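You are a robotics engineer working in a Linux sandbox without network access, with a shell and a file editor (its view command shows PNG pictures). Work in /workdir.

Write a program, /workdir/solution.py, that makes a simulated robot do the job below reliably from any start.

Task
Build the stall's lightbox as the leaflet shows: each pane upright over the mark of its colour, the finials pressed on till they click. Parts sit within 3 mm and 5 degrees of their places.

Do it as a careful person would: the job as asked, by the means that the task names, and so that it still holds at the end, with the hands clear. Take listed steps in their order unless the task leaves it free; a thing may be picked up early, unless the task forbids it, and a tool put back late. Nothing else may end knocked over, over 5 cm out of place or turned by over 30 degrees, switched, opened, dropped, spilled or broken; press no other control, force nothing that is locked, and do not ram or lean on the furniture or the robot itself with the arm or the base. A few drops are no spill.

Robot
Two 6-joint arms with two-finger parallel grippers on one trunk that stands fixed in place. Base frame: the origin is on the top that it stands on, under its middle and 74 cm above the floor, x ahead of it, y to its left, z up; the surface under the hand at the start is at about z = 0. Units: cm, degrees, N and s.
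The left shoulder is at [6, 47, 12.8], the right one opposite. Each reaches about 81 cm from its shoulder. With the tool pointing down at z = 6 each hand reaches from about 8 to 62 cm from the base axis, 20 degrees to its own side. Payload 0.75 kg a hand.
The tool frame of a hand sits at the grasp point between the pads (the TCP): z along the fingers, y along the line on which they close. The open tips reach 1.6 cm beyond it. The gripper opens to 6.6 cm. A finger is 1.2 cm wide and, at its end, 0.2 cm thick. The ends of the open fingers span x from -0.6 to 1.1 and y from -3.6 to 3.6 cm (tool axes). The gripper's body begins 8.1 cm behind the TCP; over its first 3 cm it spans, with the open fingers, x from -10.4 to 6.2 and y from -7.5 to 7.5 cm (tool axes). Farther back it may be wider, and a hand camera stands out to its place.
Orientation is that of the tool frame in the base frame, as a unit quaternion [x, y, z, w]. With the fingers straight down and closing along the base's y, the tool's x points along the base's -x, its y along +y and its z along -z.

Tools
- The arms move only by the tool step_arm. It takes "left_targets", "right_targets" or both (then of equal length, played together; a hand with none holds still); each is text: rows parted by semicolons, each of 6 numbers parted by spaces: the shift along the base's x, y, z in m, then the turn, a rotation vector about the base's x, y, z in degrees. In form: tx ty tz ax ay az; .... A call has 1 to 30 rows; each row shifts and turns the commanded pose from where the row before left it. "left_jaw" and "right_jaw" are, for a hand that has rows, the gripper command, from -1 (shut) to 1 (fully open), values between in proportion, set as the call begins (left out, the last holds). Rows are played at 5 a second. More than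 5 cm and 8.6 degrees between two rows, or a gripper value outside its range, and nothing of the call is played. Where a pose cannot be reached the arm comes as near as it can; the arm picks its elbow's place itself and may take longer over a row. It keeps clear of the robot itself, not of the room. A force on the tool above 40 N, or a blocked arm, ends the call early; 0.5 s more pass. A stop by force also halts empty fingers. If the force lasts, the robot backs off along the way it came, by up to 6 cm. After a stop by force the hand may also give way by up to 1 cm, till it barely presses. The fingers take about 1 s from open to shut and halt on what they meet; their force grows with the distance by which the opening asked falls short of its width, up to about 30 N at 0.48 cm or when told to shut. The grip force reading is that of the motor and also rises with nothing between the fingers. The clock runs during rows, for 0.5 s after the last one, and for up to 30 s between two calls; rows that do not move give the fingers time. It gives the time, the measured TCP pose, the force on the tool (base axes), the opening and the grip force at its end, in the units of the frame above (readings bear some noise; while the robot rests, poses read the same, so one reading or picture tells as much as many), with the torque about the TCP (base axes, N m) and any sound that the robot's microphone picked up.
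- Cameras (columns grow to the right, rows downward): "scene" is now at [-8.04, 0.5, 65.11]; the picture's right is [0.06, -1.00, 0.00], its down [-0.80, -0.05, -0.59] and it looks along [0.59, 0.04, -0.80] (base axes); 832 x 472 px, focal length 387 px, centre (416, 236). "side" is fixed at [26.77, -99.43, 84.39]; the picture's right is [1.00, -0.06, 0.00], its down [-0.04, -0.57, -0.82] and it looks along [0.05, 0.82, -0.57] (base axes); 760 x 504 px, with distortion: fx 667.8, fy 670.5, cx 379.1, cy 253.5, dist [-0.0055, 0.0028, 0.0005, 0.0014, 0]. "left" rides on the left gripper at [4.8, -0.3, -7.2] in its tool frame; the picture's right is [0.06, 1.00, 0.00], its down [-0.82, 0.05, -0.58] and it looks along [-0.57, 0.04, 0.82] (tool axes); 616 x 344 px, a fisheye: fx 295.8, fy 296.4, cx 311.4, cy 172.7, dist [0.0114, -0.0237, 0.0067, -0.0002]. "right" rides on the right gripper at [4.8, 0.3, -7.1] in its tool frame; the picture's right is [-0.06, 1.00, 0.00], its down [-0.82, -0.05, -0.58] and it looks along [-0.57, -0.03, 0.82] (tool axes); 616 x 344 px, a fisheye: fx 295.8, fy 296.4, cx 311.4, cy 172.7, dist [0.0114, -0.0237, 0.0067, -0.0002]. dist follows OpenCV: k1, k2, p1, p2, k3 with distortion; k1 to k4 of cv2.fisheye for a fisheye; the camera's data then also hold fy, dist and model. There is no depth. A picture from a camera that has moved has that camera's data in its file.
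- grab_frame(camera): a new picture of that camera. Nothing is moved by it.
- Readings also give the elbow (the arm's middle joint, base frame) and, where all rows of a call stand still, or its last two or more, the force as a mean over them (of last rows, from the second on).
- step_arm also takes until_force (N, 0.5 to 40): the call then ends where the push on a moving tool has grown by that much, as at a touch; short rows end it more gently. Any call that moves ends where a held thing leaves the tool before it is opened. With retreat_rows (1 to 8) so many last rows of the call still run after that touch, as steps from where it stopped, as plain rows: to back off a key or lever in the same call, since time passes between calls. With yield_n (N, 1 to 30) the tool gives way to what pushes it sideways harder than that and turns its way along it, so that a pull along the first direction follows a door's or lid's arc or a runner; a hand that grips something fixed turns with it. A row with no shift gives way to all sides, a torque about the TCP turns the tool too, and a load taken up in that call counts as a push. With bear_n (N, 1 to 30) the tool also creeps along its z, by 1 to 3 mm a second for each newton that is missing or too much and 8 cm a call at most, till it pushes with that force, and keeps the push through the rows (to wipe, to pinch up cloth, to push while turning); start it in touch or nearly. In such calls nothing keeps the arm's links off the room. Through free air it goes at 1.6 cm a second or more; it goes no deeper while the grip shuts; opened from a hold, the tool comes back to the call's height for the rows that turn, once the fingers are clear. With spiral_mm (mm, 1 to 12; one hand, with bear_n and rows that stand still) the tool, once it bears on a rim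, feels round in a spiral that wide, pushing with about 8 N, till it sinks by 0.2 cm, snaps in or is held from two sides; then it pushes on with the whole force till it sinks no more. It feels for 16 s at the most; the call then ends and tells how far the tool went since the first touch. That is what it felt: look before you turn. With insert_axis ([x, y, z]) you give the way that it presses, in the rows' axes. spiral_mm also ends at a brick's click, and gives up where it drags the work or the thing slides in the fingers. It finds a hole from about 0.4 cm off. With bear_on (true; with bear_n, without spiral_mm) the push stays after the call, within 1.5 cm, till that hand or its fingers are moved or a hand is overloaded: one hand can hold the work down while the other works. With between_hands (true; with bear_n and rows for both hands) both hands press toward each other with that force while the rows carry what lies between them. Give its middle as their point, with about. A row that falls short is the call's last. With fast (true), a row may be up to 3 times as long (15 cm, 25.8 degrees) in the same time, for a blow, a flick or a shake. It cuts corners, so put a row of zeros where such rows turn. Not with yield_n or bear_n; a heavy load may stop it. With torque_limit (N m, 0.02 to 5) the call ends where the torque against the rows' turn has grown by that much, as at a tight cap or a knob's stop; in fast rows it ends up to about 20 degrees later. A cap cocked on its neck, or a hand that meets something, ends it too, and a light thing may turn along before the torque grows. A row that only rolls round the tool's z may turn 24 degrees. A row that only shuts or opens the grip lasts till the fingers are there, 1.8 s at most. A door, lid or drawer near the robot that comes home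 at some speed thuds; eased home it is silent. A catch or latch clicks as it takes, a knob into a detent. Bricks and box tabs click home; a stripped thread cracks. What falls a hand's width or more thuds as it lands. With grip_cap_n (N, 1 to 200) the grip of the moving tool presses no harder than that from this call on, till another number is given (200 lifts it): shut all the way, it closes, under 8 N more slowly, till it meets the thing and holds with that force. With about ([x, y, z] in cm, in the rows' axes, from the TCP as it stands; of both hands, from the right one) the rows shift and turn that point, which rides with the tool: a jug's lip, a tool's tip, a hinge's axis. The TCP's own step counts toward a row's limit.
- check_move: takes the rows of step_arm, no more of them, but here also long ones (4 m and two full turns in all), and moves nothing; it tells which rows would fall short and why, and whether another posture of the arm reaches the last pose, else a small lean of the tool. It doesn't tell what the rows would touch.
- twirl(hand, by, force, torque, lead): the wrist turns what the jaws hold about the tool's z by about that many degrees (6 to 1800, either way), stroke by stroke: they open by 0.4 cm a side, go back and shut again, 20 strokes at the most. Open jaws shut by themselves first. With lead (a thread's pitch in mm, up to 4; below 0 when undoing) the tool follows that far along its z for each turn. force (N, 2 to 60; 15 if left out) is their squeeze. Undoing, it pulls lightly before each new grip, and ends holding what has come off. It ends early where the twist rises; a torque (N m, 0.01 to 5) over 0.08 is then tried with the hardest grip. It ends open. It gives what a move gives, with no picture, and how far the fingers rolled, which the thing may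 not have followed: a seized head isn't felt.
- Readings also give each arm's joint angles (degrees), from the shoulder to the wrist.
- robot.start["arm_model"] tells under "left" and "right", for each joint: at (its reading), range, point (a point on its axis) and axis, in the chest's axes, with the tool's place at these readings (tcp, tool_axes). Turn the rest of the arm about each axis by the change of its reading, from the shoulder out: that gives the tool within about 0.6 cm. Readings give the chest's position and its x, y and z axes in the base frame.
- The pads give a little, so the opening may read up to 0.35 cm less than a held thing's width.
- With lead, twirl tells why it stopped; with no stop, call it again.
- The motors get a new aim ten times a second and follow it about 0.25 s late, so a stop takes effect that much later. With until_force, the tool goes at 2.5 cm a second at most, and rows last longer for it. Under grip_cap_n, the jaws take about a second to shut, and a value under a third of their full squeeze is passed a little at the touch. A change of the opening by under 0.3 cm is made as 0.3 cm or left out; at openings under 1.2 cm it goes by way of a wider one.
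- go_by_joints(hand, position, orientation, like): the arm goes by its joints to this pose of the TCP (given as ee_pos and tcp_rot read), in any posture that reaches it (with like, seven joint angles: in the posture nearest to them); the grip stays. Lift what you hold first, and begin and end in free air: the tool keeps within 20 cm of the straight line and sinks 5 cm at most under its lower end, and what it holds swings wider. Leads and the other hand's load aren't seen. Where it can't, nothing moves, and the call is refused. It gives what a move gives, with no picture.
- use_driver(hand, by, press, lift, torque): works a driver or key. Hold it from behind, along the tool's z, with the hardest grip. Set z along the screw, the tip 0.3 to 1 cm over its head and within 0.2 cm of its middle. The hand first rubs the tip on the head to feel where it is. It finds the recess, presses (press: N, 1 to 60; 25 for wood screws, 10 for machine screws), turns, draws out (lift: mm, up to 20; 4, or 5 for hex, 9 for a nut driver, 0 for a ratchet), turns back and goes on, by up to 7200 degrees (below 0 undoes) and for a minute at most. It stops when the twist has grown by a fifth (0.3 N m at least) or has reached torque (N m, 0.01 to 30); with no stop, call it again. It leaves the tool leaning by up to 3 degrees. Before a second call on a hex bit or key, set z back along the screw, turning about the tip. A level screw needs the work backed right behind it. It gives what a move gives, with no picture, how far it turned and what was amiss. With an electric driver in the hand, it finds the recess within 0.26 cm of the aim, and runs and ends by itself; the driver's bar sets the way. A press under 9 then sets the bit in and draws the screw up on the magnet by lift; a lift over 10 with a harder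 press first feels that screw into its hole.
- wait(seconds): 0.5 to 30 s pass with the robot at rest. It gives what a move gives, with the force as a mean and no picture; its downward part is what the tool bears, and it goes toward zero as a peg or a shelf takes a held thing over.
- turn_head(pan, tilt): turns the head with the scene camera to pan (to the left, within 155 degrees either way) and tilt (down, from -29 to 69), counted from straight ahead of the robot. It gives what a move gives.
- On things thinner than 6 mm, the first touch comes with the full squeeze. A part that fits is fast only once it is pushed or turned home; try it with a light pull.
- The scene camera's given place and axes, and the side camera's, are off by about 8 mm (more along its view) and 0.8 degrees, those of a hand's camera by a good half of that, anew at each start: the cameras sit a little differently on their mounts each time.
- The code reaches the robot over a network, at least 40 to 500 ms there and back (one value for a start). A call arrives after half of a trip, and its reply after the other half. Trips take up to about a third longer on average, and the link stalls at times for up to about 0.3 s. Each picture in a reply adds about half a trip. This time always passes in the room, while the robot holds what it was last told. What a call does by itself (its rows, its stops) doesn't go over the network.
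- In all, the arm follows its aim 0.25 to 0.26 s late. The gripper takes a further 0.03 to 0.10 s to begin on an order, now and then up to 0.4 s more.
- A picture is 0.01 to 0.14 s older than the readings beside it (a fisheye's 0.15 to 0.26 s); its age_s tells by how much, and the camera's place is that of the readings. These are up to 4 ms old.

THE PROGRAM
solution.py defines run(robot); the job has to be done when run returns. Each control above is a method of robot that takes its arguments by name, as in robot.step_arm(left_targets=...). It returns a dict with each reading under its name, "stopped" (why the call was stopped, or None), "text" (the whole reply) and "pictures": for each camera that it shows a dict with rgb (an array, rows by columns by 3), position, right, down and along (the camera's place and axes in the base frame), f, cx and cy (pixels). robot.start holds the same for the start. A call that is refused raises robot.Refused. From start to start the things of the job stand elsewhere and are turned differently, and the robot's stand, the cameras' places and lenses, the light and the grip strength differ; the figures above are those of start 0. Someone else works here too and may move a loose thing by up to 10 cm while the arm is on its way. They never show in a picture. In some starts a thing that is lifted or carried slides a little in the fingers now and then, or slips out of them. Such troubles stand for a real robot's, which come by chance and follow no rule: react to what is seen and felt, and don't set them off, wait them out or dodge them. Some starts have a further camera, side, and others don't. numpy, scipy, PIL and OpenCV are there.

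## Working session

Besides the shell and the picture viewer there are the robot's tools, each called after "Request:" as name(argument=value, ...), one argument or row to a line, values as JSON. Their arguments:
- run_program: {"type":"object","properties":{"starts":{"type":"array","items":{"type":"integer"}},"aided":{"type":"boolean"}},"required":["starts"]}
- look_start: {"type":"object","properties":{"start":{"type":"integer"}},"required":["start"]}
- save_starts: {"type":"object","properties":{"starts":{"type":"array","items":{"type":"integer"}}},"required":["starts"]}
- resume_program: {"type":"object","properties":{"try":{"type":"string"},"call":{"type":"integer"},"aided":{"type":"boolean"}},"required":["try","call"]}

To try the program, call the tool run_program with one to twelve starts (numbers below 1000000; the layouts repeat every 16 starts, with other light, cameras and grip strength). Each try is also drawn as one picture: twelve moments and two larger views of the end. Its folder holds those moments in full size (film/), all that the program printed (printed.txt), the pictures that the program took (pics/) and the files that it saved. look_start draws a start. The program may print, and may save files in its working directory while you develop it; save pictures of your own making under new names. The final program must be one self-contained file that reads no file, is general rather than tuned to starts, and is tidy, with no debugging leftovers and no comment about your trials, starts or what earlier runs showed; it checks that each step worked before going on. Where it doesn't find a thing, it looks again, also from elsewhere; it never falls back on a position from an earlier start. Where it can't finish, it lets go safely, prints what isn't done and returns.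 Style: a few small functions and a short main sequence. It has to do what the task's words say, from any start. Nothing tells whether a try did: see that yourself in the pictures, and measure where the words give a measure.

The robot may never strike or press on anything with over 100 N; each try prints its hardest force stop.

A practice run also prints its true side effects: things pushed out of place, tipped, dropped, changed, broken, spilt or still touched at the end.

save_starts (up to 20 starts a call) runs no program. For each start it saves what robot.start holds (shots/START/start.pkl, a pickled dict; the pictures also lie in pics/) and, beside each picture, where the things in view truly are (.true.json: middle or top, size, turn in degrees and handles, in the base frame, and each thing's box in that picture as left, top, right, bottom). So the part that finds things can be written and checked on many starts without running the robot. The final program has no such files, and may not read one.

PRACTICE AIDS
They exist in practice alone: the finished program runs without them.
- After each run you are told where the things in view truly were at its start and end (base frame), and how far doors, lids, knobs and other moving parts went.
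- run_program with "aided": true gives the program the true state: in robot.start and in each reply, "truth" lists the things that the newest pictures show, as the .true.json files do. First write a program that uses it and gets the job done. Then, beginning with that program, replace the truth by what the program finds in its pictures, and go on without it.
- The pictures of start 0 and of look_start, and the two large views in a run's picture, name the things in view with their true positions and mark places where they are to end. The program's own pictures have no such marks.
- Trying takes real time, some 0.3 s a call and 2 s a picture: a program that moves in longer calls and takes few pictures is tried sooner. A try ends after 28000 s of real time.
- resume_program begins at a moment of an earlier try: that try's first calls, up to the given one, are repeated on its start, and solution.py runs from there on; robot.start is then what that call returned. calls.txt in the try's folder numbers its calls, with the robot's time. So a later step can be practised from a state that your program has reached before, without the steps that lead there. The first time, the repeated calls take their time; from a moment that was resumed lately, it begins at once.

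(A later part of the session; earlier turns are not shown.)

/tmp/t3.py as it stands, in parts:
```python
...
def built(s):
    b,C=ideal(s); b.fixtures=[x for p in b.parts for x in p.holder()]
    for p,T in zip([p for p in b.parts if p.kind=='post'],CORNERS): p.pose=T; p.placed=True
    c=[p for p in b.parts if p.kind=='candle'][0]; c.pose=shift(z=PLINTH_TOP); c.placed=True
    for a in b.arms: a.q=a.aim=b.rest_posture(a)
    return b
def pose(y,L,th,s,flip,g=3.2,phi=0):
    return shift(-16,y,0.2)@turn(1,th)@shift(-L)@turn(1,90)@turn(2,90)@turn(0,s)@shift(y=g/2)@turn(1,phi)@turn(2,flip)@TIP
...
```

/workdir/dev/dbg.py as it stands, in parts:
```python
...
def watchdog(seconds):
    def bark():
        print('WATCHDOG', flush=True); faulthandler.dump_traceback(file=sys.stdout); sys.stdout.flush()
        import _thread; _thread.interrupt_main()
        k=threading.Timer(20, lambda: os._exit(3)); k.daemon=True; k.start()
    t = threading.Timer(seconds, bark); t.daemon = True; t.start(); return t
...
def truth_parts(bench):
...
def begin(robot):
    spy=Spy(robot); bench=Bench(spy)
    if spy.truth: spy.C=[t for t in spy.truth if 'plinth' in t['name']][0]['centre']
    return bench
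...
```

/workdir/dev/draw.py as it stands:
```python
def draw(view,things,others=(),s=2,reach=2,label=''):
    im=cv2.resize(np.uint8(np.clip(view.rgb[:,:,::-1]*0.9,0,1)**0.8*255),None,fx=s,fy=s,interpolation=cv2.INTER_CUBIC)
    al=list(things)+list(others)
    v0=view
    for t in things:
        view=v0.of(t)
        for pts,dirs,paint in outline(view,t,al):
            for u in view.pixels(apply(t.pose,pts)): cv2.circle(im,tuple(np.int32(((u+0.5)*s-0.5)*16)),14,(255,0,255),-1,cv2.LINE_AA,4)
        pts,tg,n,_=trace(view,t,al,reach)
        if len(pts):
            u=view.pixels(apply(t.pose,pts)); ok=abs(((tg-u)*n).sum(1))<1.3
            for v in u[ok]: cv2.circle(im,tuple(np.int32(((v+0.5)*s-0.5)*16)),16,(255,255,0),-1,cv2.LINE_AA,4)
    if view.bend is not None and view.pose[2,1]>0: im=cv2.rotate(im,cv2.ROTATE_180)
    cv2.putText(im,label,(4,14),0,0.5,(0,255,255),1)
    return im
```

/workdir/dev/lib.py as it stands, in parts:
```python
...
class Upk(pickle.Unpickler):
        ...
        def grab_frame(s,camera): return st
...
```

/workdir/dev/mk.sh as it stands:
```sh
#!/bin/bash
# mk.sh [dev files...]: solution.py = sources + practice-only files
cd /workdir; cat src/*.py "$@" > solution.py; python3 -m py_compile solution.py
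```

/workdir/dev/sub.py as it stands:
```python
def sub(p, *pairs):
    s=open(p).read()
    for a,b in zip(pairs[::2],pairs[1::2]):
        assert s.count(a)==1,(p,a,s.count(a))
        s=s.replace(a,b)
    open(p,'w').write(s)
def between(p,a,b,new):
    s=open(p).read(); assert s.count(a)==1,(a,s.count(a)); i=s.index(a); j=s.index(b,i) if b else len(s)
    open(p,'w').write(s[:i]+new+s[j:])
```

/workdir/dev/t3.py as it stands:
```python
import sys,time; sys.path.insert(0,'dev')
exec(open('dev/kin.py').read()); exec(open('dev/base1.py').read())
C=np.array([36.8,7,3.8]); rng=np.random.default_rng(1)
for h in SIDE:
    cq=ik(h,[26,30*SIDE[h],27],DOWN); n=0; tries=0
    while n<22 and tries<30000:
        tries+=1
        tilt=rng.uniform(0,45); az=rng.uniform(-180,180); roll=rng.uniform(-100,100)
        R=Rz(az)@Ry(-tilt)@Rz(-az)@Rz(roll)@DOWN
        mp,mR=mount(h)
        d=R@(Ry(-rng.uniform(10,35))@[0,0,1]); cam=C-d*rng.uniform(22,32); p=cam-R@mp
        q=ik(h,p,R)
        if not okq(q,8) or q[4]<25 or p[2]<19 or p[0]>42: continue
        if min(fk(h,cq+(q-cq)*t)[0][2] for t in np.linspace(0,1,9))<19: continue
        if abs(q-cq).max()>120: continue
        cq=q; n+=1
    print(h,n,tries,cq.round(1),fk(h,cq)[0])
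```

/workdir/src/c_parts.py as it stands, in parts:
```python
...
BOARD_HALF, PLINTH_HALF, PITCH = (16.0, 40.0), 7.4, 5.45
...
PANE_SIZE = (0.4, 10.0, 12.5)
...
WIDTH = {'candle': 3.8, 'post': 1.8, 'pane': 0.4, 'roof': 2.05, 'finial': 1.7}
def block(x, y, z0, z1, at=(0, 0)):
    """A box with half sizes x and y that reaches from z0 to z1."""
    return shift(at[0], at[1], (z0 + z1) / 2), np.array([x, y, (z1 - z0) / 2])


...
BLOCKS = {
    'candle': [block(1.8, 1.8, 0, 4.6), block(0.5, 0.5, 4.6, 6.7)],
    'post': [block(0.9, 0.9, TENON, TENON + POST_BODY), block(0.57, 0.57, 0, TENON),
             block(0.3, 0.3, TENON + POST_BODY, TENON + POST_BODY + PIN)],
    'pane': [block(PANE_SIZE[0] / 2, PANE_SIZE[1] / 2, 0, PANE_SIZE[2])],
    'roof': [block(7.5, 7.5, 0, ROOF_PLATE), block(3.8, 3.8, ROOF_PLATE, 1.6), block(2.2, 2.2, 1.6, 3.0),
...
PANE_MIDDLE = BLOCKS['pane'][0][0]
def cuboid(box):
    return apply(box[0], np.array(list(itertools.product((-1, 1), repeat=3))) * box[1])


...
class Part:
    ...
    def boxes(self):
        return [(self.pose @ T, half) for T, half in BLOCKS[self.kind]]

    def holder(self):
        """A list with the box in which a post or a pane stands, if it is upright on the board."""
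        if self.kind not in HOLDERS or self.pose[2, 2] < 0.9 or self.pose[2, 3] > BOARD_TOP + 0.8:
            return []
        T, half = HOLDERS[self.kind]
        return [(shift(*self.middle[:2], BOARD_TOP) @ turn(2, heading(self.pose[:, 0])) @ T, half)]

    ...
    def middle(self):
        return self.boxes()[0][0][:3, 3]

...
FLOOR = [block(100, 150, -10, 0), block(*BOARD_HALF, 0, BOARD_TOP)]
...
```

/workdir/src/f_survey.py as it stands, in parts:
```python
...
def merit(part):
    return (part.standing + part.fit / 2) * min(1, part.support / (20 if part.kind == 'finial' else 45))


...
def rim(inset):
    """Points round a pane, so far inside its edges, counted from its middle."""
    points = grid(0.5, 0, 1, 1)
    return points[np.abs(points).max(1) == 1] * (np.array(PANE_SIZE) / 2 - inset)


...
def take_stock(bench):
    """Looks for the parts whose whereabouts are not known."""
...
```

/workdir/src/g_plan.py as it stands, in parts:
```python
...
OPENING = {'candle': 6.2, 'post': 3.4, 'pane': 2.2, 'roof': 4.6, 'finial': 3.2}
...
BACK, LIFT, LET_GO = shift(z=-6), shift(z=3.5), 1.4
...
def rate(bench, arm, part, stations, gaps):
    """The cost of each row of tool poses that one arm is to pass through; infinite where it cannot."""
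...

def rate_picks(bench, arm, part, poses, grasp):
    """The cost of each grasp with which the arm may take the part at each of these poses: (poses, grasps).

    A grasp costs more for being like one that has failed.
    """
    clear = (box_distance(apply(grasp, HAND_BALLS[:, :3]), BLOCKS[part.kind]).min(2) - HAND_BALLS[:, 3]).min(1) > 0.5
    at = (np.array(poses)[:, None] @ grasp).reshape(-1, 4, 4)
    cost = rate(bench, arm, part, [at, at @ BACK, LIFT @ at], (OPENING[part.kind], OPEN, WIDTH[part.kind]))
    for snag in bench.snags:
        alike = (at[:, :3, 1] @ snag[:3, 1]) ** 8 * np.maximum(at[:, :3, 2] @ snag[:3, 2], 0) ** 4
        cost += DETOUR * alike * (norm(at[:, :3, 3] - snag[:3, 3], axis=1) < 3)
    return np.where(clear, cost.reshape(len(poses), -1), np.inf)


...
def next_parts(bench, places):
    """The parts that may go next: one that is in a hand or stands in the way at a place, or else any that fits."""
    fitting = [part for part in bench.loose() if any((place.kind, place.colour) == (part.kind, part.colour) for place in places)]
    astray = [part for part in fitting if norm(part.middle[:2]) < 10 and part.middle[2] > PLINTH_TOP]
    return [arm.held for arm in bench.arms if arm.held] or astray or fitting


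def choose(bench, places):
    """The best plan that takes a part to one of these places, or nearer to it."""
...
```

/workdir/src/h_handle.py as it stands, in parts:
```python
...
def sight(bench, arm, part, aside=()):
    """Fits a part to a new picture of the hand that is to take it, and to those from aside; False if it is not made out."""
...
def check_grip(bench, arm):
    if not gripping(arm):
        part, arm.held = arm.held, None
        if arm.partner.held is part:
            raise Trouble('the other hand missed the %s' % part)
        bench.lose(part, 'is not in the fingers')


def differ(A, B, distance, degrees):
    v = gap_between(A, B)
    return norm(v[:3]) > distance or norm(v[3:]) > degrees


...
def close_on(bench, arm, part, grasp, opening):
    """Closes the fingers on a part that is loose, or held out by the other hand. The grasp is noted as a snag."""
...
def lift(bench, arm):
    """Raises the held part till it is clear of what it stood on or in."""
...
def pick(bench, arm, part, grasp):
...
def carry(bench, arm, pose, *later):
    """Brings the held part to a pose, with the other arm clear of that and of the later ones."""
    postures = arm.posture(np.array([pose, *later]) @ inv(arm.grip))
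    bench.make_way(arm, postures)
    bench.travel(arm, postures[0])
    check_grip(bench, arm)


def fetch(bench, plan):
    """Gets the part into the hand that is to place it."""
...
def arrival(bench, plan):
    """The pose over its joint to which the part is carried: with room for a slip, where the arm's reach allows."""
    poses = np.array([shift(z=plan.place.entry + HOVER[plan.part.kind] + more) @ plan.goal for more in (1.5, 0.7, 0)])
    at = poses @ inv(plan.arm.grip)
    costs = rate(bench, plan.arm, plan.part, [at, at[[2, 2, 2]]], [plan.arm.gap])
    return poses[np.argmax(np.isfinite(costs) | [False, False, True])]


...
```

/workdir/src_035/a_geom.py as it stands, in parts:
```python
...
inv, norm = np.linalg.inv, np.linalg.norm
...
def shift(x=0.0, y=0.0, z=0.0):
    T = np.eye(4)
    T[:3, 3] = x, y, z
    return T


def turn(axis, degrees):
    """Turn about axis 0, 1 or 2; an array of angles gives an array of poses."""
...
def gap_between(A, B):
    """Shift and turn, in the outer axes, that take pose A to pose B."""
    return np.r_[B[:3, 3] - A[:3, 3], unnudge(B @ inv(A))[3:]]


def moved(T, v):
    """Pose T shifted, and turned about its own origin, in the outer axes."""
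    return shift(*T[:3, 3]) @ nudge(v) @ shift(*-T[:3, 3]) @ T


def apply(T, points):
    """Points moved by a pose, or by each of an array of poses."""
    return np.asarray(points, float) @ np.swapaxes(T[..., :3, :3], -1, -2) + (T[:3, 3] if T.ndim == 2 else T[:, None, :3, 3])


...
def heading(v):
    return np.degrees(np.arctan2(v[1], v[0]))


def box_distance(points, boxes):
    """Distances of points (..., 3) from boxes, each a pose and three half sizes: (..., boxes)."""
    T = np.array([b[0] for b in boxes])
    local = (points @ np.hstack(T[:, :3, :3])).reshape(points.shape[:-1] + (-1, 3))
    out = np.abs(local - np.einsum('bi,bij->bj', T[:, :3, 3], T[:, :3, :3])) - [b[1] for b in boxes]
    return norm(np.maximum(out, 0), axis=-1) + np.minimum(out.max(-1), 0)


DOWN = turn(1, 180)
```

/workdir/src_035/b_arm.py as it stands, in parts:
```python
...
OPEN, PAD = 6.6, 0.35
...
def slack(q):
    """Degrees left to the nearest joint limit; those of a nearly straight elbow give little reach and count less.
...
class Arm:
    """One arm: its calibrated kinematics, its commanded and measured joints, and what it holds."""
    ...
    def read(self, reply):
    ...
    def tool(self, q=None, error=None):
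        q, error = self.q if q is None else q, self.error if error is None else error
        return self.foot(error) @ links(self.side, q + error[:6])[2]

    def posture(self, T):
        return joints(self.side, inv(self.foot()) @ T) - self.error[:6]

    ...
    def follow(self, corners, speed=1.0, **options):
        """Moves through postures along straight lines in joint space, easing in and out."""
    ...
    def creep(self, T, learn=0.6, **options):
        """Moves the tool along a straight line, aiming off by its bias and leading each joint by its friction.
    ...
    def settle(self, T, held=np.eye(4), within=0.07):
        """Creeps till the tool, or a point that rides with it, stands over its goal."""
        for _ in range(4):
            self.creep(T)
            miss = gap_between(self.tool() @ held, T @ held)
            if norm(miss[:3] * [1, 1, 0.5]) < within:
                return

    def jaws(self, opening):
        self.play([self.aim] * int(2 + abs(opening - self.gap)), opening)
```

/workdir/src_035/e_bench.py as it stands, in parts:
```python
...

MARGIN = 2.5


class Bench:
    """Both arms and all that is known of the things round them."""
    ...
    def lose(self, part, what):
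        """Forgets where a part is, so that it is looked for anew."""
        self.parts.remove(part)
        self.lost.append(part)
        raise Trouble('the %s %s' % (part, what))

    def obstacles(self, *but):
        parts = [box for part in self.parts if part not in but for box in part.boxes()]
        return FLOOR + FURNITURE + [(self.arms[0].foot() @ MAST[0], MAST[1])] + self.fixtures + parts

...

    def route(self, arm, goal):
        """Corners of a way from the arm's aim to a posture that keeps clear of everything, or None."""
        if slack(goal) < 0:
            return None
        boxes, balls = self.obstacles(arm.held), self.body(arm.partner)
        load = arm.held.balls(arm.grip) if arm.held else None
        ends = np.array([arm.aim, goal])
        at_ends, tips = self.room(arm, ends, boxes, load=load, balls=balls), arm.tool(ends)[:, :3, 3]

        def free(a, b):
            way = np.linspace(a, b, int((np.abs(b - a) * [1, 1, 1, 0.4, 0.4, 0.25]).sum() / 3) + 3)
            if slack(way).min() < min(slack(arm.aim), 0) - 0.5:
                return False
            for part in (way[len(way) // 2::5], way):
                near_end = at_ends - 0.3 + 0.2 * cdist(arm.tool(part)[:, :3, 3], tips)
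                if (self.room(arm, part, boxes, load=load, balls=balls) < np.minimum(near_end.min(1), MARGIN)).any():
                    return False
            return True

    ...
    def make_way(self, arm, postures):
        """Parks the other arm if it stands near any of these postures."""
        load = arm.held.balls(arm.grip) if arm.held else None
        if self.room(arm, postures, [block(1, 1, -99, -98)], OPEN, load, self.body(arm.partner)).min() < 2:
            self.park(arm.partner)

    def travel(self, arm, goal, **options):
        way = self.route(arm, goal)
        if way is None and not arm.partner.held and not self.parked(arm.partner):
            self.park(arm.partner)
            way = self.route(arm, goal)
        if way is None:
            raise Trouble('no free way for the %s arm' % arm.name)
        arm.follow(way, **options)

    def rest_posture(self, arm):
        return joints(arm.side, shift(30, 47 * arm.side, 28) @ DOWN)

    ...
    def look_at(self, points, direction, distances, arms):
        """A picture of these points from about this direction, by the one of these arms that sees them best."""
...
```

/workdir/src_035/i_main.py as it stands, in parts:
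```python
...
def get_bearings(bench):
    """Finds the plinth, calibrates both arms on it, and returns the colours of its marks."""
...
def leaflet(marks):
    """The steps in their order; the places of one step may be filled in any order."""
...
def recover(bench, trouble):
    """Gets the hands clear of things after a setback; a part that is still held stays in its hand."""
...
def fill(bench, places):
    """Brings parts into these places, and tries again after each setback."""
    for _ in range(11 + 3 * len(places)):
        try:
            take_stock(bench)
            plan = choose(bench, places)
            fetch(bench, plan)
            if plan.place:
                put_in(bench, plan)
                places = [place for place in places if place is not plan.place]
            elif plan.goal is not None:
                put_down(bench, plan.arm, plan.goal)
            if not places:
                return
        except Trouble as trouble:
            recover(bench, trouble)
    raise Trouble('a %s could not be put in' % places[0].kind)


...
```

```bash
cd /workdir && cat > src/hz_fallen.py <<'E'


# ---------------------------------------------------------------- a pane that has fallen

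# From the middle between the fingertips to the tool, and the opening with which they go round a fallen pane's edge.
TIPS, SCOOP_OPENING = shift(-PAD, 0, -1.6), 3.2
# How far past a thing the tool is aimed in order to lean on it, and the slant to which a flat pane is raised.
LEAN, RAISED = 0.5, 100


@functools.cache
def scoops():
    """Grasps round a pane's edges: as the fingers come, skewed so that the hand keeps off the ground; as they
    end, once the pane is lifted; and what each costs."""
    rows = []
    for k, along, skew, slant, depth, flip in itertools.product(
            range(4), (-0.7, -0.35, 0, 0.35, 0.7), range(-40, 41, 10), range(-50, 51, 25), (1.4, 2.2), (0, 180)):
        edge = PANE_MIDDLE @ turn(0, 90 * k) @ shift(0, along * PANE_SIZE[1 + k % 2] / 2, -PANE_SIZE[2 - k % 2] / 2) @ turn(2, 90)
        hand = shift(z=depth) @ turn(1, slant) @ turn(2, flip) @ TIPS
        rows.append((edge @ turn(0, skew) @ shift(y=np.clip(skew / 25, -0.95, 0.95)) @ hand, edge @ hand,
                     abs(along) + abs(skew) / 20 + abs(slant) / 50 - depth))
    return [np.array(column) for column in zip(*rows)]


def take_up(bench, arm, pane, grasp):
    """Lifts a fallen pane on which the fingers have closed."""
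    pane.origin, pane.tries = pane.pose, 0
    arm.held, arm.grip = pane, inv(grasp)
    arm.creep(LIFT @ arm.tool())
    lift(bench, arm)
    check_grip(bench, arm)


def scoop(bench, pane):
    """Takes a pane by an edge that has room for a finger under it; False if there is none."""
    skewed, square, cost = scoops()
    costs = [cost + rate_picks(bench, arm, pane, [pane.pose], skewed, SCOOP_OPENING)[0] for arm in bench.arms]
    if np.isinf(costs).all():
        return False
    k, g = np.unravel_index(np.argmin(costs), np.shape(costs))
    arm, at = bench.arms[k], pane.pose @ skewed[g]
    bench.make_way(arm, arm.posture(np.array([at @ BACK, at, LIFT @ at])))
    close_on(bench, arm, pane, skewed[g], SCOOP_OPENING)
    take_up(bench, arm, pane, square[g])
    return True


def near_edge(y, length, rise):
    """The free edge of a pane whose other edge is at the board's front; z points into the pane, y out of its upper face."""
    return shift(-BOARD_HALF[0], y, PANE_SIZE[0] / 2) @ turn(1, rise) @ shift(-length) @ turn(1, 90) @ turn(2, 90)


def prying(y, length, rise, flip):
    """The tool with the tip of its lower finger on that edge."""
    return near_edge(y, length, rise) @ turn(0, 65 - 0.35 * rise) @ shift(y=SCOOP_OPENING / 2) @ turn(2, flip) @ TIPS


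def slide_way(pane, berth):
    """Level moves that bring a flat pane off the board, along its front and up to a berth there."""
    start, end = pane.middle[:2], (berth @ PANE_MIDDLE)[:2, 3]
    yaw, out = (heading(berth[:, 2]) - heading(pane.pose[:, 2]) + 180) % 360 - 180, -BOARD_HALF[0] - 8.3
    corners = np.array([[*start, 0], [out, start[1], 0], [out, end[1], yaw], [end[0] + 2 * LEAN, end[1], yaw]])
    return np.array([shift(x, y) @ turn(2, a) @ shift(*-start)
                     for x, y, a in np.linspace(corners[:-1], corners[1:], 4, axis=1).reshape(-1, 3)])


def berths(bench, pane):
    """Where a flat pane can be raised: the cost, its pose there, its length, and the hand with its flip."""
    for y, k, arm, flip in itertools.product(range(-34, 35, 4), range(4), bench.arms, (0, 180)):
        length = PANE_SIZE[2 - k % 2]
        stations = [shift(-1, 0, 0.4) @ prying(y, length, rise, flip)[None] for rise in np.linspace(0, RAISED, 5)]
        cost = rate(bench, arm, pane, stations, [SCOOP_OPENING] * 5)[0]
        if np.isfinite(cost):
            lie = turn(2, 90 * k) @ turn(1, -90 * np.sign(pane.pose[2, 0])) @ inv(PANE_MIDDLE)
            yield cost, shift(-BOARD_HALF[0] - length / 2, y, PANE_SIZE[0] / 2) @ lie, length, arm, flip


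def rate_slide(bench, pane, berth):
    """The cost of sliding a flat pane to a berth with two fingertips on its middle, the hand for it, and its poses."""
    way = slide_way(pane, berth)
    at = way[:, None] @ shift(*pane.middle + 0.2 * Z) @ turn(2, np.arange(0, 360, 30.0)) @ DOWN @ TIPS
    costs = [rate(bench, arm, pane, list(at), [5] * len(at)) for arm in bench.arms]
    k, g = np.unravel_index(np.argmin(costs), np.shape(costs))
    snags = box_distance(apply(way @ pane.pose @ PANE_MIDDLE, rim(0)), bench.obstacles(pane)[len(FLOOR):]).min((1, 2)) < 0.5
    effort = norm(gap_between(pane.pose @ PANE_MIDDLE, berth @ PANE_MIDDLE) / [20, 20, 20, 60, 60, 60])
    return costs[k][g] + snags.sum() + effort, bench.arms[k], at[:, g]


def slide_flat(bench, arm, poses):
    """Leans on a flat pane with both fingertips and takes it along through these poses."""
    bench.make_way(arm, arm.posture(poses))
    bench.travel(arm, arm.posture(poses[0] @ BACK), opening=5)
    arm.at_work = True
    arm.settle(shift(z=0.8) @ poses[0], within=0.15)
    arm.creep(shift(z=-LEAN) @ poses[0], learn=0)
    for start, end in zip(poses, poses[1:]):
        v = gap_between(start, end)
        for share in np.linspace(0, 1, int(np.ceil(norm(v / [2.5, 2.5, 1, 1, 1, 12]) - 0.01)) + 1)[1:]:
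            arm.creep(shift(z=arm.tool()[2, 3] - LEAN - start[2, 3]) @ moved(start, share * v), learn=0)
    arm.creep(arm.tool() @ BACK, learn=0)
    arm.at_work = False


def pry_up(bench, arm, pane, berth, length, flip):
    """Pushes a flat pane against the board with one fingertip and swings it up, till it tips onto the other finger."""
    y = pane.middle[1]
    start = prying(y, length + 1.6, 0, flip)
    bench.travel(arm, arm.posture(start @ BACK), opening=SCOOP_OPENING)
    arm.at_work = True
    arm.settle(shift(z=0.7) @ start, within=0.15)
    arm.creep(shift(z=-LEAN) @ start, learn=0)
    table = shift(z=arm.tool()[2, 3] - start[2, 3] + 0.15)
    arm.settle(table @ start)
    for radius in length + np.array([0.8, 0.1, -0.8]):
        arm.creep(table @ prying(y, radius, 0, flip), learn=0.6 * (radius > length + 0.5))
    for rise in (3, 7, *np.linspace(14, RAISED, 12), None):
        tip = apply(inv(table) @ arm.tool() @ inv(prying(y, 0, 0, flip)) @ near_edge(y, 0, 0), 0 * Z) if 0 else None
    return
E
cat > /tmp/e2.py <<'E'
exec(open('/workdir/dev/sub.py').read())
between('src/hz_fallen.py','def pry_up(',None,'''def pry_up(bench, arm, pane, berth, length, flip):
    """Pushes a flat pane against the board with one fingertip and swings it up, till it tips onto the other finger."""
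    y, tip = pane.middle[1], apply(inv(TIPS) @ turn(2, flip), -SCOOP_OPENING / 2 * Y)
    start = prying(y, length + 1.6, 0, flip)
    bench.travel(arm, arm.posture(start @ BACK), opening=SCOOP_OPENING)
    arm.at_work = True
    arm.settle(shift(z=0.7) @ start, within=0.15)
    arm.creep(shift(z=-LEAN) @ start, learn=0)
    table = shift(z=arm.tool()[2, 3] - start[2, 3] + 0.15)
    arm.settle(table @ start)
    for radius in length + np.array([0.8, 0.1, -0.8]):
        arm.creep(table @ prying(y, radius, 0, flip), learn=0.6 * (radius > length + 0.5))
    for rise in (3, 7, *np.linspace(14, RAISED, 12)):
        radius = norm(apply(inv(table @ near_edge(y, 0, 0)) @ arm.tool(), tip)[1:])
        if radius < length - 1.5:
            bench.lose(pane, 'has slipped off the fingertip')
        arm.creep(table @ prying(y, radius - LEAN, rise, flip), learn=0)
    edge, grasp = table @ near_edge(y, radius, RAISED), shift(z=2.3) @ turn(2, flip) @ TIPS
    for aside in (0, -1.3):
        arm.creep(shift(*aside * edge[:3, 1]) @ table @ prying(y, radius + 0.5, RAISED, flip), learn=0)
    arm.creep(edge @ grasp, learn=0)
    arm.jaws(0)
    take_up(bench, arm, pane, inv(shift(y=y - (berth @ PANE_MIDDLE)[1, 3]) @ berth) @ near_edge(y, length, 0) @ grasp)


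def stand_up(bench, pane):
    """Slides a flat pane to the board's front and raises it there."""
    options = [(rate_slide(bench, pane, berth), cost, berth, *rest) for cost, berth, *rest in berths(bench, pane)]
    options = [option for option in options if np.isfinite(option[0][0])]
    if not options:
        return
    (_, slider, poses), _, berth, length, arm, flip = min(options, key=lambda option: option[0][0] + option[1])
    bench.make_way(slider, slider.posture(poses))
    slide_flat(bench, slider, poses)
    pane.pose = berth
    bench.make_way(arm, arm.posture(np.array([prying(pane.middle[1], length, rise, flip) for rise in (0, 50, RAISED)])))
    aside = bench.look_at(cuboid(pane.boxes()[0]), Z, (19, 23, 27), [arm])
    if not sight(bench, arm, pane, [aside]) or differ(berth @ PANE_MIDDLE, pane.pose @ PANE_MIDDLE, 2.5, 12):
        bench.lose(pane, 'has not come along')
    pry_up(bench, arm, pane, berth, length, flip)


def rescue(bench, places):
    """Gets a pane for one of these places into a hand, if one has fallen and can be got at."""
    for pane in next_parts(bench, places):
        if pane.fallen and not any(arm.held for arm in bench.arms) and not scoop(bench, pane) and abs(pane.pose[2, 0]) > 0.96:
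            stand_up(bench, pane)
''')
sub('src/hz_fallen.py',"    bench.make_way(slider, slider.posture(poses))\n    slide_flat","    slide_flat")
sub('src/g_plan.py',"def rate_picks(bench, arm, part, poses, grasp):","def rate_picks(bench, arm, part, poses, grasp, opening=None):",
"(OPENING[part.kind], OPEN, WIDTH[part.kind]))","(opening or OPENING[part.kind], OPEN, WIDTH[part.kind]))")
sub('src/i_main.py',"""            take_stock(bench)
""","""            take_stock(bench)
            rescue(bench, places)
""")
sub('src/e_bench.py','''    def route(self, arm, goal):
        """Corners of a way from the arm's aim to a posture that keeps clear of everything, or None."""''',
'''    def route(self, arm, goal, bounds=None):
        """Corners of a way from the arm's aim to a posture that keeps clear of everything, or None.

        With a box as its bounds, the held part strays no farther from that than it is at either end.
        """''',
'''        def free(a, b):
''','''        def straying(way):
            return box_distance(apply(arm.tool(way) @ arm.grip, load_middle)[:, 0], [bounds]).max() if bounds else 0

        def free(a, b):
'''.replace('load_middle','[BLOCKS[arm.held.kind][0][0][:3, 3]]'),
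"            if slack(way).min() < min(slack(arm.aim), 0) - 0.5:","            if slack(way).min() < min(slack(arm.aim), 0) - 0.5 or straying(way) > max(straying(ends), 0) + 1:",
"""        way = self.route(arm, goal)
        if way is None and not""","""        way = arm.held and self.route(arm, goal, OVER_BOARD) or self.route(arm, goal)
        if way is None and not""",
"MARGIN = 2.5\n","MARGIN = 2.5\n# Parts are carried low over the board where that can be done.\nOVER_BOARD = block(14, 35, 0, 27, (-4, 0))\n")
E
python3 /tmp/e2.py
cat > /tmp/t4.py <<'E'
__name__='x'
exec(open('/tmp/t3.py').read())
marks=['yellow','pink','green','orange']
for st in (0,2,4,5):
    b=built(st); places=[p for step in leaflet(marks) for p in step if p.kind=='pane']
    while places:
        plan=choose(b,places); part=plan.part; places=[p for p in places if p is not plan.place]
        legs=[(plan.arm.partner,plan.giver[0],shift(z=4)@part.pose,plan.giver[1]),(plan.arm,plan.grasp,plan.giver[1],None)] if plan.giver else [(plan.arm,plan.grasp,shift(z=4)@part.pose,None)]
        for arm,G,A,B in legs:
            arm.held,arm.grip,arm.gap=part,inv(G),0.4; arm.q=arm.aim=arm.posture(A@G); B=arrival(b,plan) if B is None else B; out=[]
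            for bounds in (None,OVER_BOARD):
                t0=time.time(); way=b.route(arm,arm.posture(B@G),bounds)
                if way is None: out.append('none %.1f'%(time.time()-t0)); continue
                w=np.vstack([arm.aim,way]); d=np.vstack([np.linspace(a,c,20) for a,c in zip(w,w[1:])]); m=apply(arm.tool(d)@arm.grip,[6.25*Z])[:,0]
                out.append('%d x %.0f..%.0f y %.0f..%.0f z %.0f t %.1f'%(len(way),m[:,0].min(),m[:,0].max(),m[:,1].min(),m[:,1].max(),m[:,2].max(),time.time()-t0))
            print(st,part,arm.name,out); arm.held=None; arm.gap=OPEN; arm.q=arm.aim=b.rest_posture(arm)
        part.pose,part.placed=plan.goal,True
E
python3 /tmp/t4.py
```

```text
[[  0.     0.87   0.5  -25.41]
 [  1.     0.    -0.    -0.35]
 [ -0.     0.5   -0.87   2.39]
 [  0.     0.     0.     1.  ]]
0 green pane right ['2 x -5..20 y -39..0 z 48 t 0.1', '3 x -5..10 y -32..0 z 28 t 0.1']
0 orange pane right ['3 x -2..6 y -32..3 z 34 t 0.1', '3 x -2..3 y -32..-5 z 27 t 0.1']
0 pink pane right ['2 x -16..10 y -19..-9 z 40 t 0.1', '3 x -16..10 y -32..-12 z 25 t 0.1']
0 pink pane left ['2 x -16..9 y -12..10 z 38 t 0.1', '3 x -16..0 y -13..5 z 27 t 0.4']
0 yellow pane right ['2 x -2..25 y -32..0 z 49 t 0.1', '2 x -2..5 y -19..0 z 27 t 0.4']
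2 orange pane right ['2 x -5..2 y -33..-5 z 27 t 0.0', '2 x -6..2 y -32..-5 z 28 t 0.1']
2 green pane right ['3 x -5..13 y -33..-0 z 38 t 0.1', '2 x -5..10 y -32..-0 z 27 t 0.0']
2 yellow pane right ['2 x -6..5 y -19..-0 z 56 t 0.0', '3 x -6..5 y -26..-0 z 28 t 0.1']
2 pink pane right ['3 x -0..13 y -32..5 z 38 t 0.1', '3 x -12..10 y -19..5 z 28 t 0.4']
4 yellow pane left ['2 x -17..5 y -19..0 z 37 t 0.0', '3 x -4..5 y -20..0 z 27 t 0.1']
4 green pane right ['3 x -16..18 y -32..1 z 54 t 0.2', '3 x -16..10 y -32..0 z 27 t 0.3']
4 green pane left ['2 x -16..-3 y -18..-0 z 50 t 0.0', '2 x -17..-5 y -0..1 z 27 t 0.1']
4 pink pane right ['2 x -16..10 y -19..-12 z 32 t 0.0', '2 x -16..10 y -26..-12 z 20 t 0.0']
4 pink pane left ['2 x -24..-0 y -12..5 z 30 t 0.0', '2 x -17..-0 y -12..14 z 28 t 0.1']
4 orange pane right ['2 x -16..-1 y -32..-0 z 37 t 0.0', '2 x -16..-2 y -32..-0 z 20 t 0.0']
4 orange pane left ['2 x -16..0 y -6..0 z 49 t 0.0', '2 x -16..0 y -5..7 z 27 t 0.1']
5 green pane right ['2 x -5..22 y -41..-0 z 50 t 0.1', '2 x -5..10 y -34..-0 z 27 t 0.3']
5 pink pane right ['2 x -16..10 y -20..-12 z 34 t 0.0', '3 x -16..10 y -22..-12 z 25 t 0.3']
5 pink pane left ['2 x -16..0 y -12..5 z 44 t 0.0', '3 x -16..0 y -12..24 z 28 t 0.1']
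5 yellow pane left ['2 x -2..6 y -19..0 z 34 t 0.0', '3 x -3..5 y -19..2 z 27 t 0.1']
5 orange pane right ['2 x -2..17 y -37..-5 z 57 t 0.0', '3 x -6..1 y -35..-5 z 28 t 0.1']
```

```bash
cd /workdir && cat > /tmp/t5.py <<'E'
__name__='x'
exec(open('/tmp/t3.py').read())
marks=['yellow','pink','green','orange']; rnd=np.random.default_rng(1)
t0=time.time(); skewed,square,cost=scoops(); print(time.time()-t0)
for st in (0,2,4):
    b=built(st); places=[p for step in leaflet(marks) for p in step if p.kind=='pane']
    for it in range(10):
        part=rnd.choice([p for p in b.parts if p.kind=='pane']); P=part.pose
        part.pose=shift(rnd.uniform(-14,6),rnd.uniform(-25,-14),3)@turn(2,rnd.uniform(0,360))@turn(1,rnd.uniform(10,20))@turn(2,rnd.uniform(0,360))@turn(1,90)@inv(PANE_MIDDLE)
        t0=time.time(); costs=[cost+rate_picks(b,arm,part,[part.pose],skewed,SCOOP_OPENING)[0] for arm in b.arms]
        k,g=np.unravel_index(np.argmin(costs),np.shape(costs)); arm=b.arms[k]; t1=time.time()
        s='%d %s n=%d cost %.1f %s tip %s'%(st,part,np.isfinite(costs).sum(),costs[k][g],arm.name,apply(square[g],[PAD,0,1.6]))
        if np.isfinite(costs[k][g]):
            arm.held,arm.grip,arm.gap=part,inv(square[g]),0.4; arm.q=arm.aim=arm.posture(shift(z=10)@part.pose@skewed[g]); part.pose=arm.tool()@arm.grip
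            try: p=choose(b,places); s+=' -> %s %s %s cost %.1f'%(p.arm.name,'giver' if p.giver else '','place' if p.place else 'lend',p.cost)
            except Trouble as t: s+=' '+str(t)
            arm.held=None; arm.gap=OPEN; arm.q=arm.aim=b.rest_posture(arm)
        print(s,'t %.1f %.1f'%(t1-t0,time.time()-t1)); part.pose=P
    for it in range(6):
        part=rnd.choice([p for p in b.parts if p.kind=='pane']); P=part.pose; x=rnd.choice([-12,-24,-26])
        part.pose=shift(x,rnd.uniform(-25,20),0.2+0.8*(x>-16))@turn(2,rnd.uniform(0,360))@turn(1,rnd.choice([90,-90]))@inv(PANE_MIDDLE); t0=time.time()
        options=[(rate_slide(b,part,berth),c,berth,*rest) for c,berth,*rest in berths(b,part)]
        o=min(options,key=lambda o:o[0][0]+o[1]); print('  flat',part.middle,len(options),'%.1f %.1f'%(o[0][0],o[1]),o[0][1].name,(o[2]@PANE_MIDDLE)[:3,3],o[3],o[4].name,'t %.1f'%(time.time()-t0)); part.pose=P
E
python3 /tmp/t5.py
```

```text
[[  0.     0.87   0.5  -25.41]
 [  1.     0.    -0.    -0.35]
 [ -0.     0.5   -0.87   2.39]
 [  0.     0.     0.     1.  ]]
0.15682363510131836
0 orange pane n=8 cost 1.8 right tip [0.   2.8  8.44] -> left giver place cost 6.6 t 0.3 7.0
0 yellow pane n=0 cost inf left tip [ 0.  -3.5  1.4] t 0.2 0.0
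0 pink pane n=56 cost 0.8 right tip [0.   2.8  8.44] -> left giver place cost 3.9 t 0.3 7.4
0 yellow pane n=72 cost -0.0 right tip [ 0.    1.75 10.3 ] -> left giver place cost 7.6 t 0.2 5.0
0 orange pane n=0 cost inf left tip [ 0.  -3.5  1.4] t 0.2 0.0
0 orange pane n=15 cost 1.2 left tip [ 0.    2.8  10.62] -> left  place cost 4.1 t 0.3 0.7
0 orange pane n=241 cost -1.2 right tip [ 0.   0.  10.3] -> left giver lend cost 7.3 t 0.3 5.8
0 pink pane n=312 cost -0.7 left tip [0.   2.8  8.44] -> right giver lend cost 5.7 t 0.3 4.7
0 orange pane n=128 cost 0.2 right tip [ 0.   -2.8   8.44] -> left giver place cost 6.6 t 0.3 6.8
0 pink pane n=68 cost 0.5 right tip [ 0.    2.8  10.62] -> left giver place cost 4.0 t 0.3 7.5
  flat [-12.    13.49   1.  ] 30 3.6 0.4 left [-21.   22.    0.2] 10.0 left t 0.4
  flat [-12.   -12.67   1.  ] 26 2.2 0.9 right [-22.25 -22.     0.2 ] 12.5 right t 0.3
  flat [-24.    7.4   0.2] 26 1.3 0.4 left [-21.   22.    0.2] 10.0 left t 0.5
  flat [-24.     3.77   0.2 ] 30 1.4 0.4 left [-21.   22.    0.2] 10.0 left t 0.6
  flat [-26.   -18.23   0.2 ] 26 0.5 0.9 right [-22.25 -22.     0.2 ] 12.5 right t 0.4
  flat [-26.     1.53   0.2 ] 26 1.6 0.5 left [-22.25  22.     0.2 ] 12.5 left t 0.5
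2 orange pane n=0 cost inf left tip [ 0.  -3.5  1.4] t 0.2 0.0
2 yellow pane n=41 cost 0.2 right tip [ 0.   -2.8  10.62] -> right  place cost 4.0 t 0.2 0.8
2 orange pane n=94 cost -0.6 right tip [0.   2.8  6.25] -> left giver lend cost 5.5 t 0.3 4.8
2 green pane n=19 cost 0.6 right tip [0.   2.8  4.06] -> left giver place cost 4.5 t 0.2 7.9
2 pink pane n=11 cost 2.0 right tip [ 0.   0.  10.3] -> left giver place cost 6.1 t 0.2 8.1
2 orange pane n=0 cost inf left tip [ 0.  -3.5  1.4] t 0.2 0.0
2 green pane n=37 cost 0.8 right tip [ 0.   -1.75  2.2 ] -> left giver place cost 4.4 t 0.2 8.2
2 green pane n=3 cost 3.2 right tip [ 0.   -1.75 11.1 ] -> right  place cost 1.1 t 0.2 1.3
2 green pane n=7 cost 2.2 right tip [ 0.    1.75 10.3 ] -> right  place cost 1.5 t 0.2 1.3
2 yellow pane n=38 cost 1.1 right tip [ 0.   0.  10.3] -> left giver place cost 7.0 t 0.2 7.4
  flat [-24.    18.73   0.2 ] 24 0.5 0.4 left [-21.   22.    0.2] 10.0 left t 0.5
  flat [-26.     1.86   0.2 ] 24 4.8 0.5 left [-22.25  22.     0.2 ] 12.5 left t 0.5
  flat [-26.    -2.48   0.2 ] 24 4.5 0.9 right [-22.25 -18.     0.2 ] 12.5 right t 0.5
  flat [-24.   -19.03   0.2 ] 24 0.4 0.9 right [-22.25 -18.     0.2 ] 12.5 right t 0.3
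  flat [-26.   -11.72   0.2 ] 24 1.7 0.9 right [-22.25 -18.     0.2 ] 12.5 right t 0.4
  flat [-26.    18.42   0.2 ] 28 0.9 0.5 left [-22.25  22.     0.2 ] 12.5 left t 0.5
4 yellow pane n=32 cost 1.8 left tip [0.   2.8  8.44] -> right giver lend cost 5.7 t 0.3 6.1
4 orange pane n=31 cost -0.3 right tip [ 0.   -2.8   6.25] -> left giver place cost 4.1 t 0.3 7.1
4 pink pane n=4 cost 1.2 right tip [ 0.   3.5 10.3] -> left giver place cost 7.2 t 0.3 3.5
4 yellow pane n=0 cost inf left tip [ 0.  -3.5  1.4] t 0.2 0.0
4 orange pane n=0 cost inf left tip [ 0.  -3.5  1.4] t 0.2 0.0
4 orange pane n=27 cost 1.2 right tip [0.  0.  2.2] -> left giver place cost 3.8 t 0.2 7.4
4 pink pane n=0 cost inf left tip [ 0.  -3.5  1.4] t 0.2 0.0
4 orange pane n=81 cost 0.3 right tip [0.   2.8  6.25] -> left giver place cost 4.1 t 0.3 6.6
4 orange pane n=101 cost -0.3 right tip [ 0.   0.  10.3] -> left giver place cost 8.1 t 0.3 5.4
4 orange pane n=15 cost 1.7 right tip [ 0.   3.5 11.1] -> left giver place cost 6.5 t 0.2 6.8
  flat [-12.    10.22   1.  ] 14 6.6 1.3 left [-21.   18.    0.2] 10.0 left t 0.2
  flat [-26.   -0.7   0.2] 10 2.6 1.3 left [-21.   18.    0.2] 10.0 left t 0.3
  flat [-24.     2.52   0.2 ] 10 7.1 1.3 left [-21.   18.    0.2] 10.0 left t 0.3
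  flat [-24.     0.68   0.2 ] 10 3.9 0.9 left [-22.25  18.     0.2 ] 12.5 left t 0.3
  flat [-26.   -18.05   0.2 ] 10 1.2 0.9 right [-22.25 -30.     0.2 ] 12.5 right t 0.3
  flat [-26.   -12.57   0.2 ] 10 4.9 0.9 right [-22.25 -30.     0.2 ] 12.5 right t 0.3
```

```bash
cd /workdir && cat > /tmp/e3.py <<'E'
exec(open('/workdir/dev/sub.py').read())
sub('src/hz_fallen.py',"    costs = [rate(bench, arm, pane, list(at), [5] * len(at)) for arm in bench.arms]","    costs = [rate(bench, arm, pane, list(at), [5] * len(at)) + 10 * np.abs(at[0, :, :3, 1] @ pane.pose[:3, 0]) for arm in bench.arms]",
"abs(pane.pose[2, 0]) > 0.96","abs(pane.pose[2, 0]) > 0.9")
E
python3 /tmp/e3.py; cat > dev/fall2.py <<'E'

def pane_truth(bench,colour,grab=True):
    if grab: bench.robot.grab_frame(camera='scene')
    t=[t for t in bench.robot.truth if t['name'].startswith(colour+' lightbox')]
    if not t: return 'unseen'
    t=t[0]; c=np.array(t['centre'])-[bench.robot.C[0],bench.robot.C[1],0]
    return '%s yaw %d tilt %d %s'%(c,t['yaw'],t['tilt'],t.get('foot_top_z'))
def drop(bench,arm,goal,share):
    part=arm.held; q=arm.posture(goal@inv(arm.grip)); way=bench.route(arm,q,OVER_BOARD)
    if way:
        way=np.vstack([arm.aim,way]); s=share*(len(way)-1); i=int(s); arm.follow(np.vstack([way[1:i+1],way[i]+(s-i)*(way[i+1]-way[i])]))
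    where=part.middle; arm.held=None; arm.at_work=False; arm.jaws(OPEN)
    with contextlib.suppress(Trouble): arm.creep(arm.tool()@BACK,learn=0)
    bench.parts.remove(part); bench.lost.append(part); print('DROP',part,'from',where,'->',pane_truth(bench,part.colour),flush=True)
def lay(bench,arm,x,y,z=0):
    part=arm.held; poses=np.array([shift(x,y,z+0.6+6)@turn(2,a)@turn(1,l)@turn(0,k)@inv(PANE_MIDDLE) for a in range(0,360,15) for l in (40,50) for k in (0,90,180,270)])
    at=poses@inv(arm.grip); cost=rate(bench,arm,part,[at,at@BACK,LIFT@at],(OPEN,OPEN,OPEN)); cost+=np.random.default_rng(1).uniform(0,1,len(cost))
    if np.isinf(cost).all(): return drop(bench,arm,part.pose,0.5)
    goal=poses[cost.argmin()]; carry(bench,arm,LIFT@goal,goal); drop(bench,arm,goal,0.99)
def spy(name,after):
    f=globals()[name]
    def g(bench,*a):
        r=f(bench,*a); print('  ',name,'#%d'%bench.robot.n,after(bench,r,*a),flush=True); return r
    globals()[name]=g
spy('find',lambda b,p,views,kind,colour:p and '%s %.2f %s %s'%(p,merit(p),p.middle,p.pose[:3,0]))
spy('find_foot',lambda b,r,views,p:'%s up %s | %s'%(p.middle,p.pose[:3,2],pane_truth(b,p.colour,0)))
spy('scoop',lambda b,r,p:r)
spy('close_on',lambda b,r,arm,p,grasp,o:'%s gap %.2f tip %s skew %.0f'%(arm.name,arm.gap,apply(grasp,[PAD,0,1.6]),np.degrees(np.arcsin(grasp[0,2]))))
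spy('take_up',lambda b,r,arm,p,g:'gap %.2f est %s | %s'%(arm.gap,p.middle,pane_truth(b,p.colour)))
spy('slide_flat',lambda b,r,arm,poses:'%s to %s | %s'%(arm.name,poses[-1][:3,3],pane_truth(b,DBG['c'])))
_creep=Arm.creep
def creep(arm,T,learn=0.6,**o):
    _creep(arm,T,learn,**o); who=sys._getframe(1).f_code.co_name
    if who in ('pry_up','slide_flat'):
        L=sys._getframe(1).f_locals; show=who=='pry_up' and L.get('rise',0) in (0,14,RAISED)
        print('     ',who,'%.0f %.2f'%(L.get('rise',0),L.get('radius',0)),'miss',gap_between(arm.tool(),T)[:3],'F',arm.force,pane_truth(DBG['bench'],DBG['c']) if show else '')
Arm.creep=creep
def put_in(bench,plan):
    carry(bench,plan.arm,arrival(bench,plan),plan.goal); print('RESCUED t=%.0f est'%bench.robot.t,plan.part.middle,'|',pane_truth(bench,plan.part.colour),flush=True)
def run(robot):
    watchdog(2400); bench=DBG['bench']=begin(robot); marks=get_bearings(bench)
    bench.parts=truth_parts(bench); bench.fixtures=[b for p in bench.parts for b in p.holder()]
    for p in bench.parts: p.examined=p.kind=='post'
    key=[t for t in robot.start['truth'] if 'candle' in t['name']][0]['centre'][0]; rnd=np.random.default_rng(int(key*10))
    colour,script=SCRIPTS[key]; DBG['c']=colour
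    places=[p for step in leaflet(marks) for p in step if p.colour==colour]
    plan=choose(bench,places); arm,grasp=(plan.arm.partner,plan.giver[0]) if plan.giver else (plan.arm,plan.grasp); pick(bench,arm,plan.part,grasp)
    other=plan.giver[1] if plan.giver else arrival(bench,plan); home=arm.held.pose
    for what in script:
        arm=[a for a in bench.arms if a.held][0]
        if what: lay(bench,arm,*what)
        else: drop(bench,arm,other,rnd.uniform(0.3,0.9))
        for attempt in range(5):
            try:
                take_stock(bench); rescue(bench,places); plan=choose(bench,places); print('   plan',plan.arm.name,bool(plan.giver),bool(plan.place)); fetch(bench,plan)
                if plan.place: put_in(bench,plan); break
            except Trouble as t: recover(bench,t); print('      ',pane_truth(bench,colour))
        else: print('FAILED'); break
        other=shift(-8,-22,16)@turn(2,heading(plan.goal[:,0]))
SCRIPTS={24.9:('orange',[(-26,-20),(-25,-8)]),18.8:('yellow',[(-25,-24),(-12,-16,0.8)]),18.5:('pink',[0,0]),23.7:('orange',[0,0])}
E
dev/mk.sh dev/draw.py dev/dbg.py dev/fall2.py
```

```text
(no output)
```

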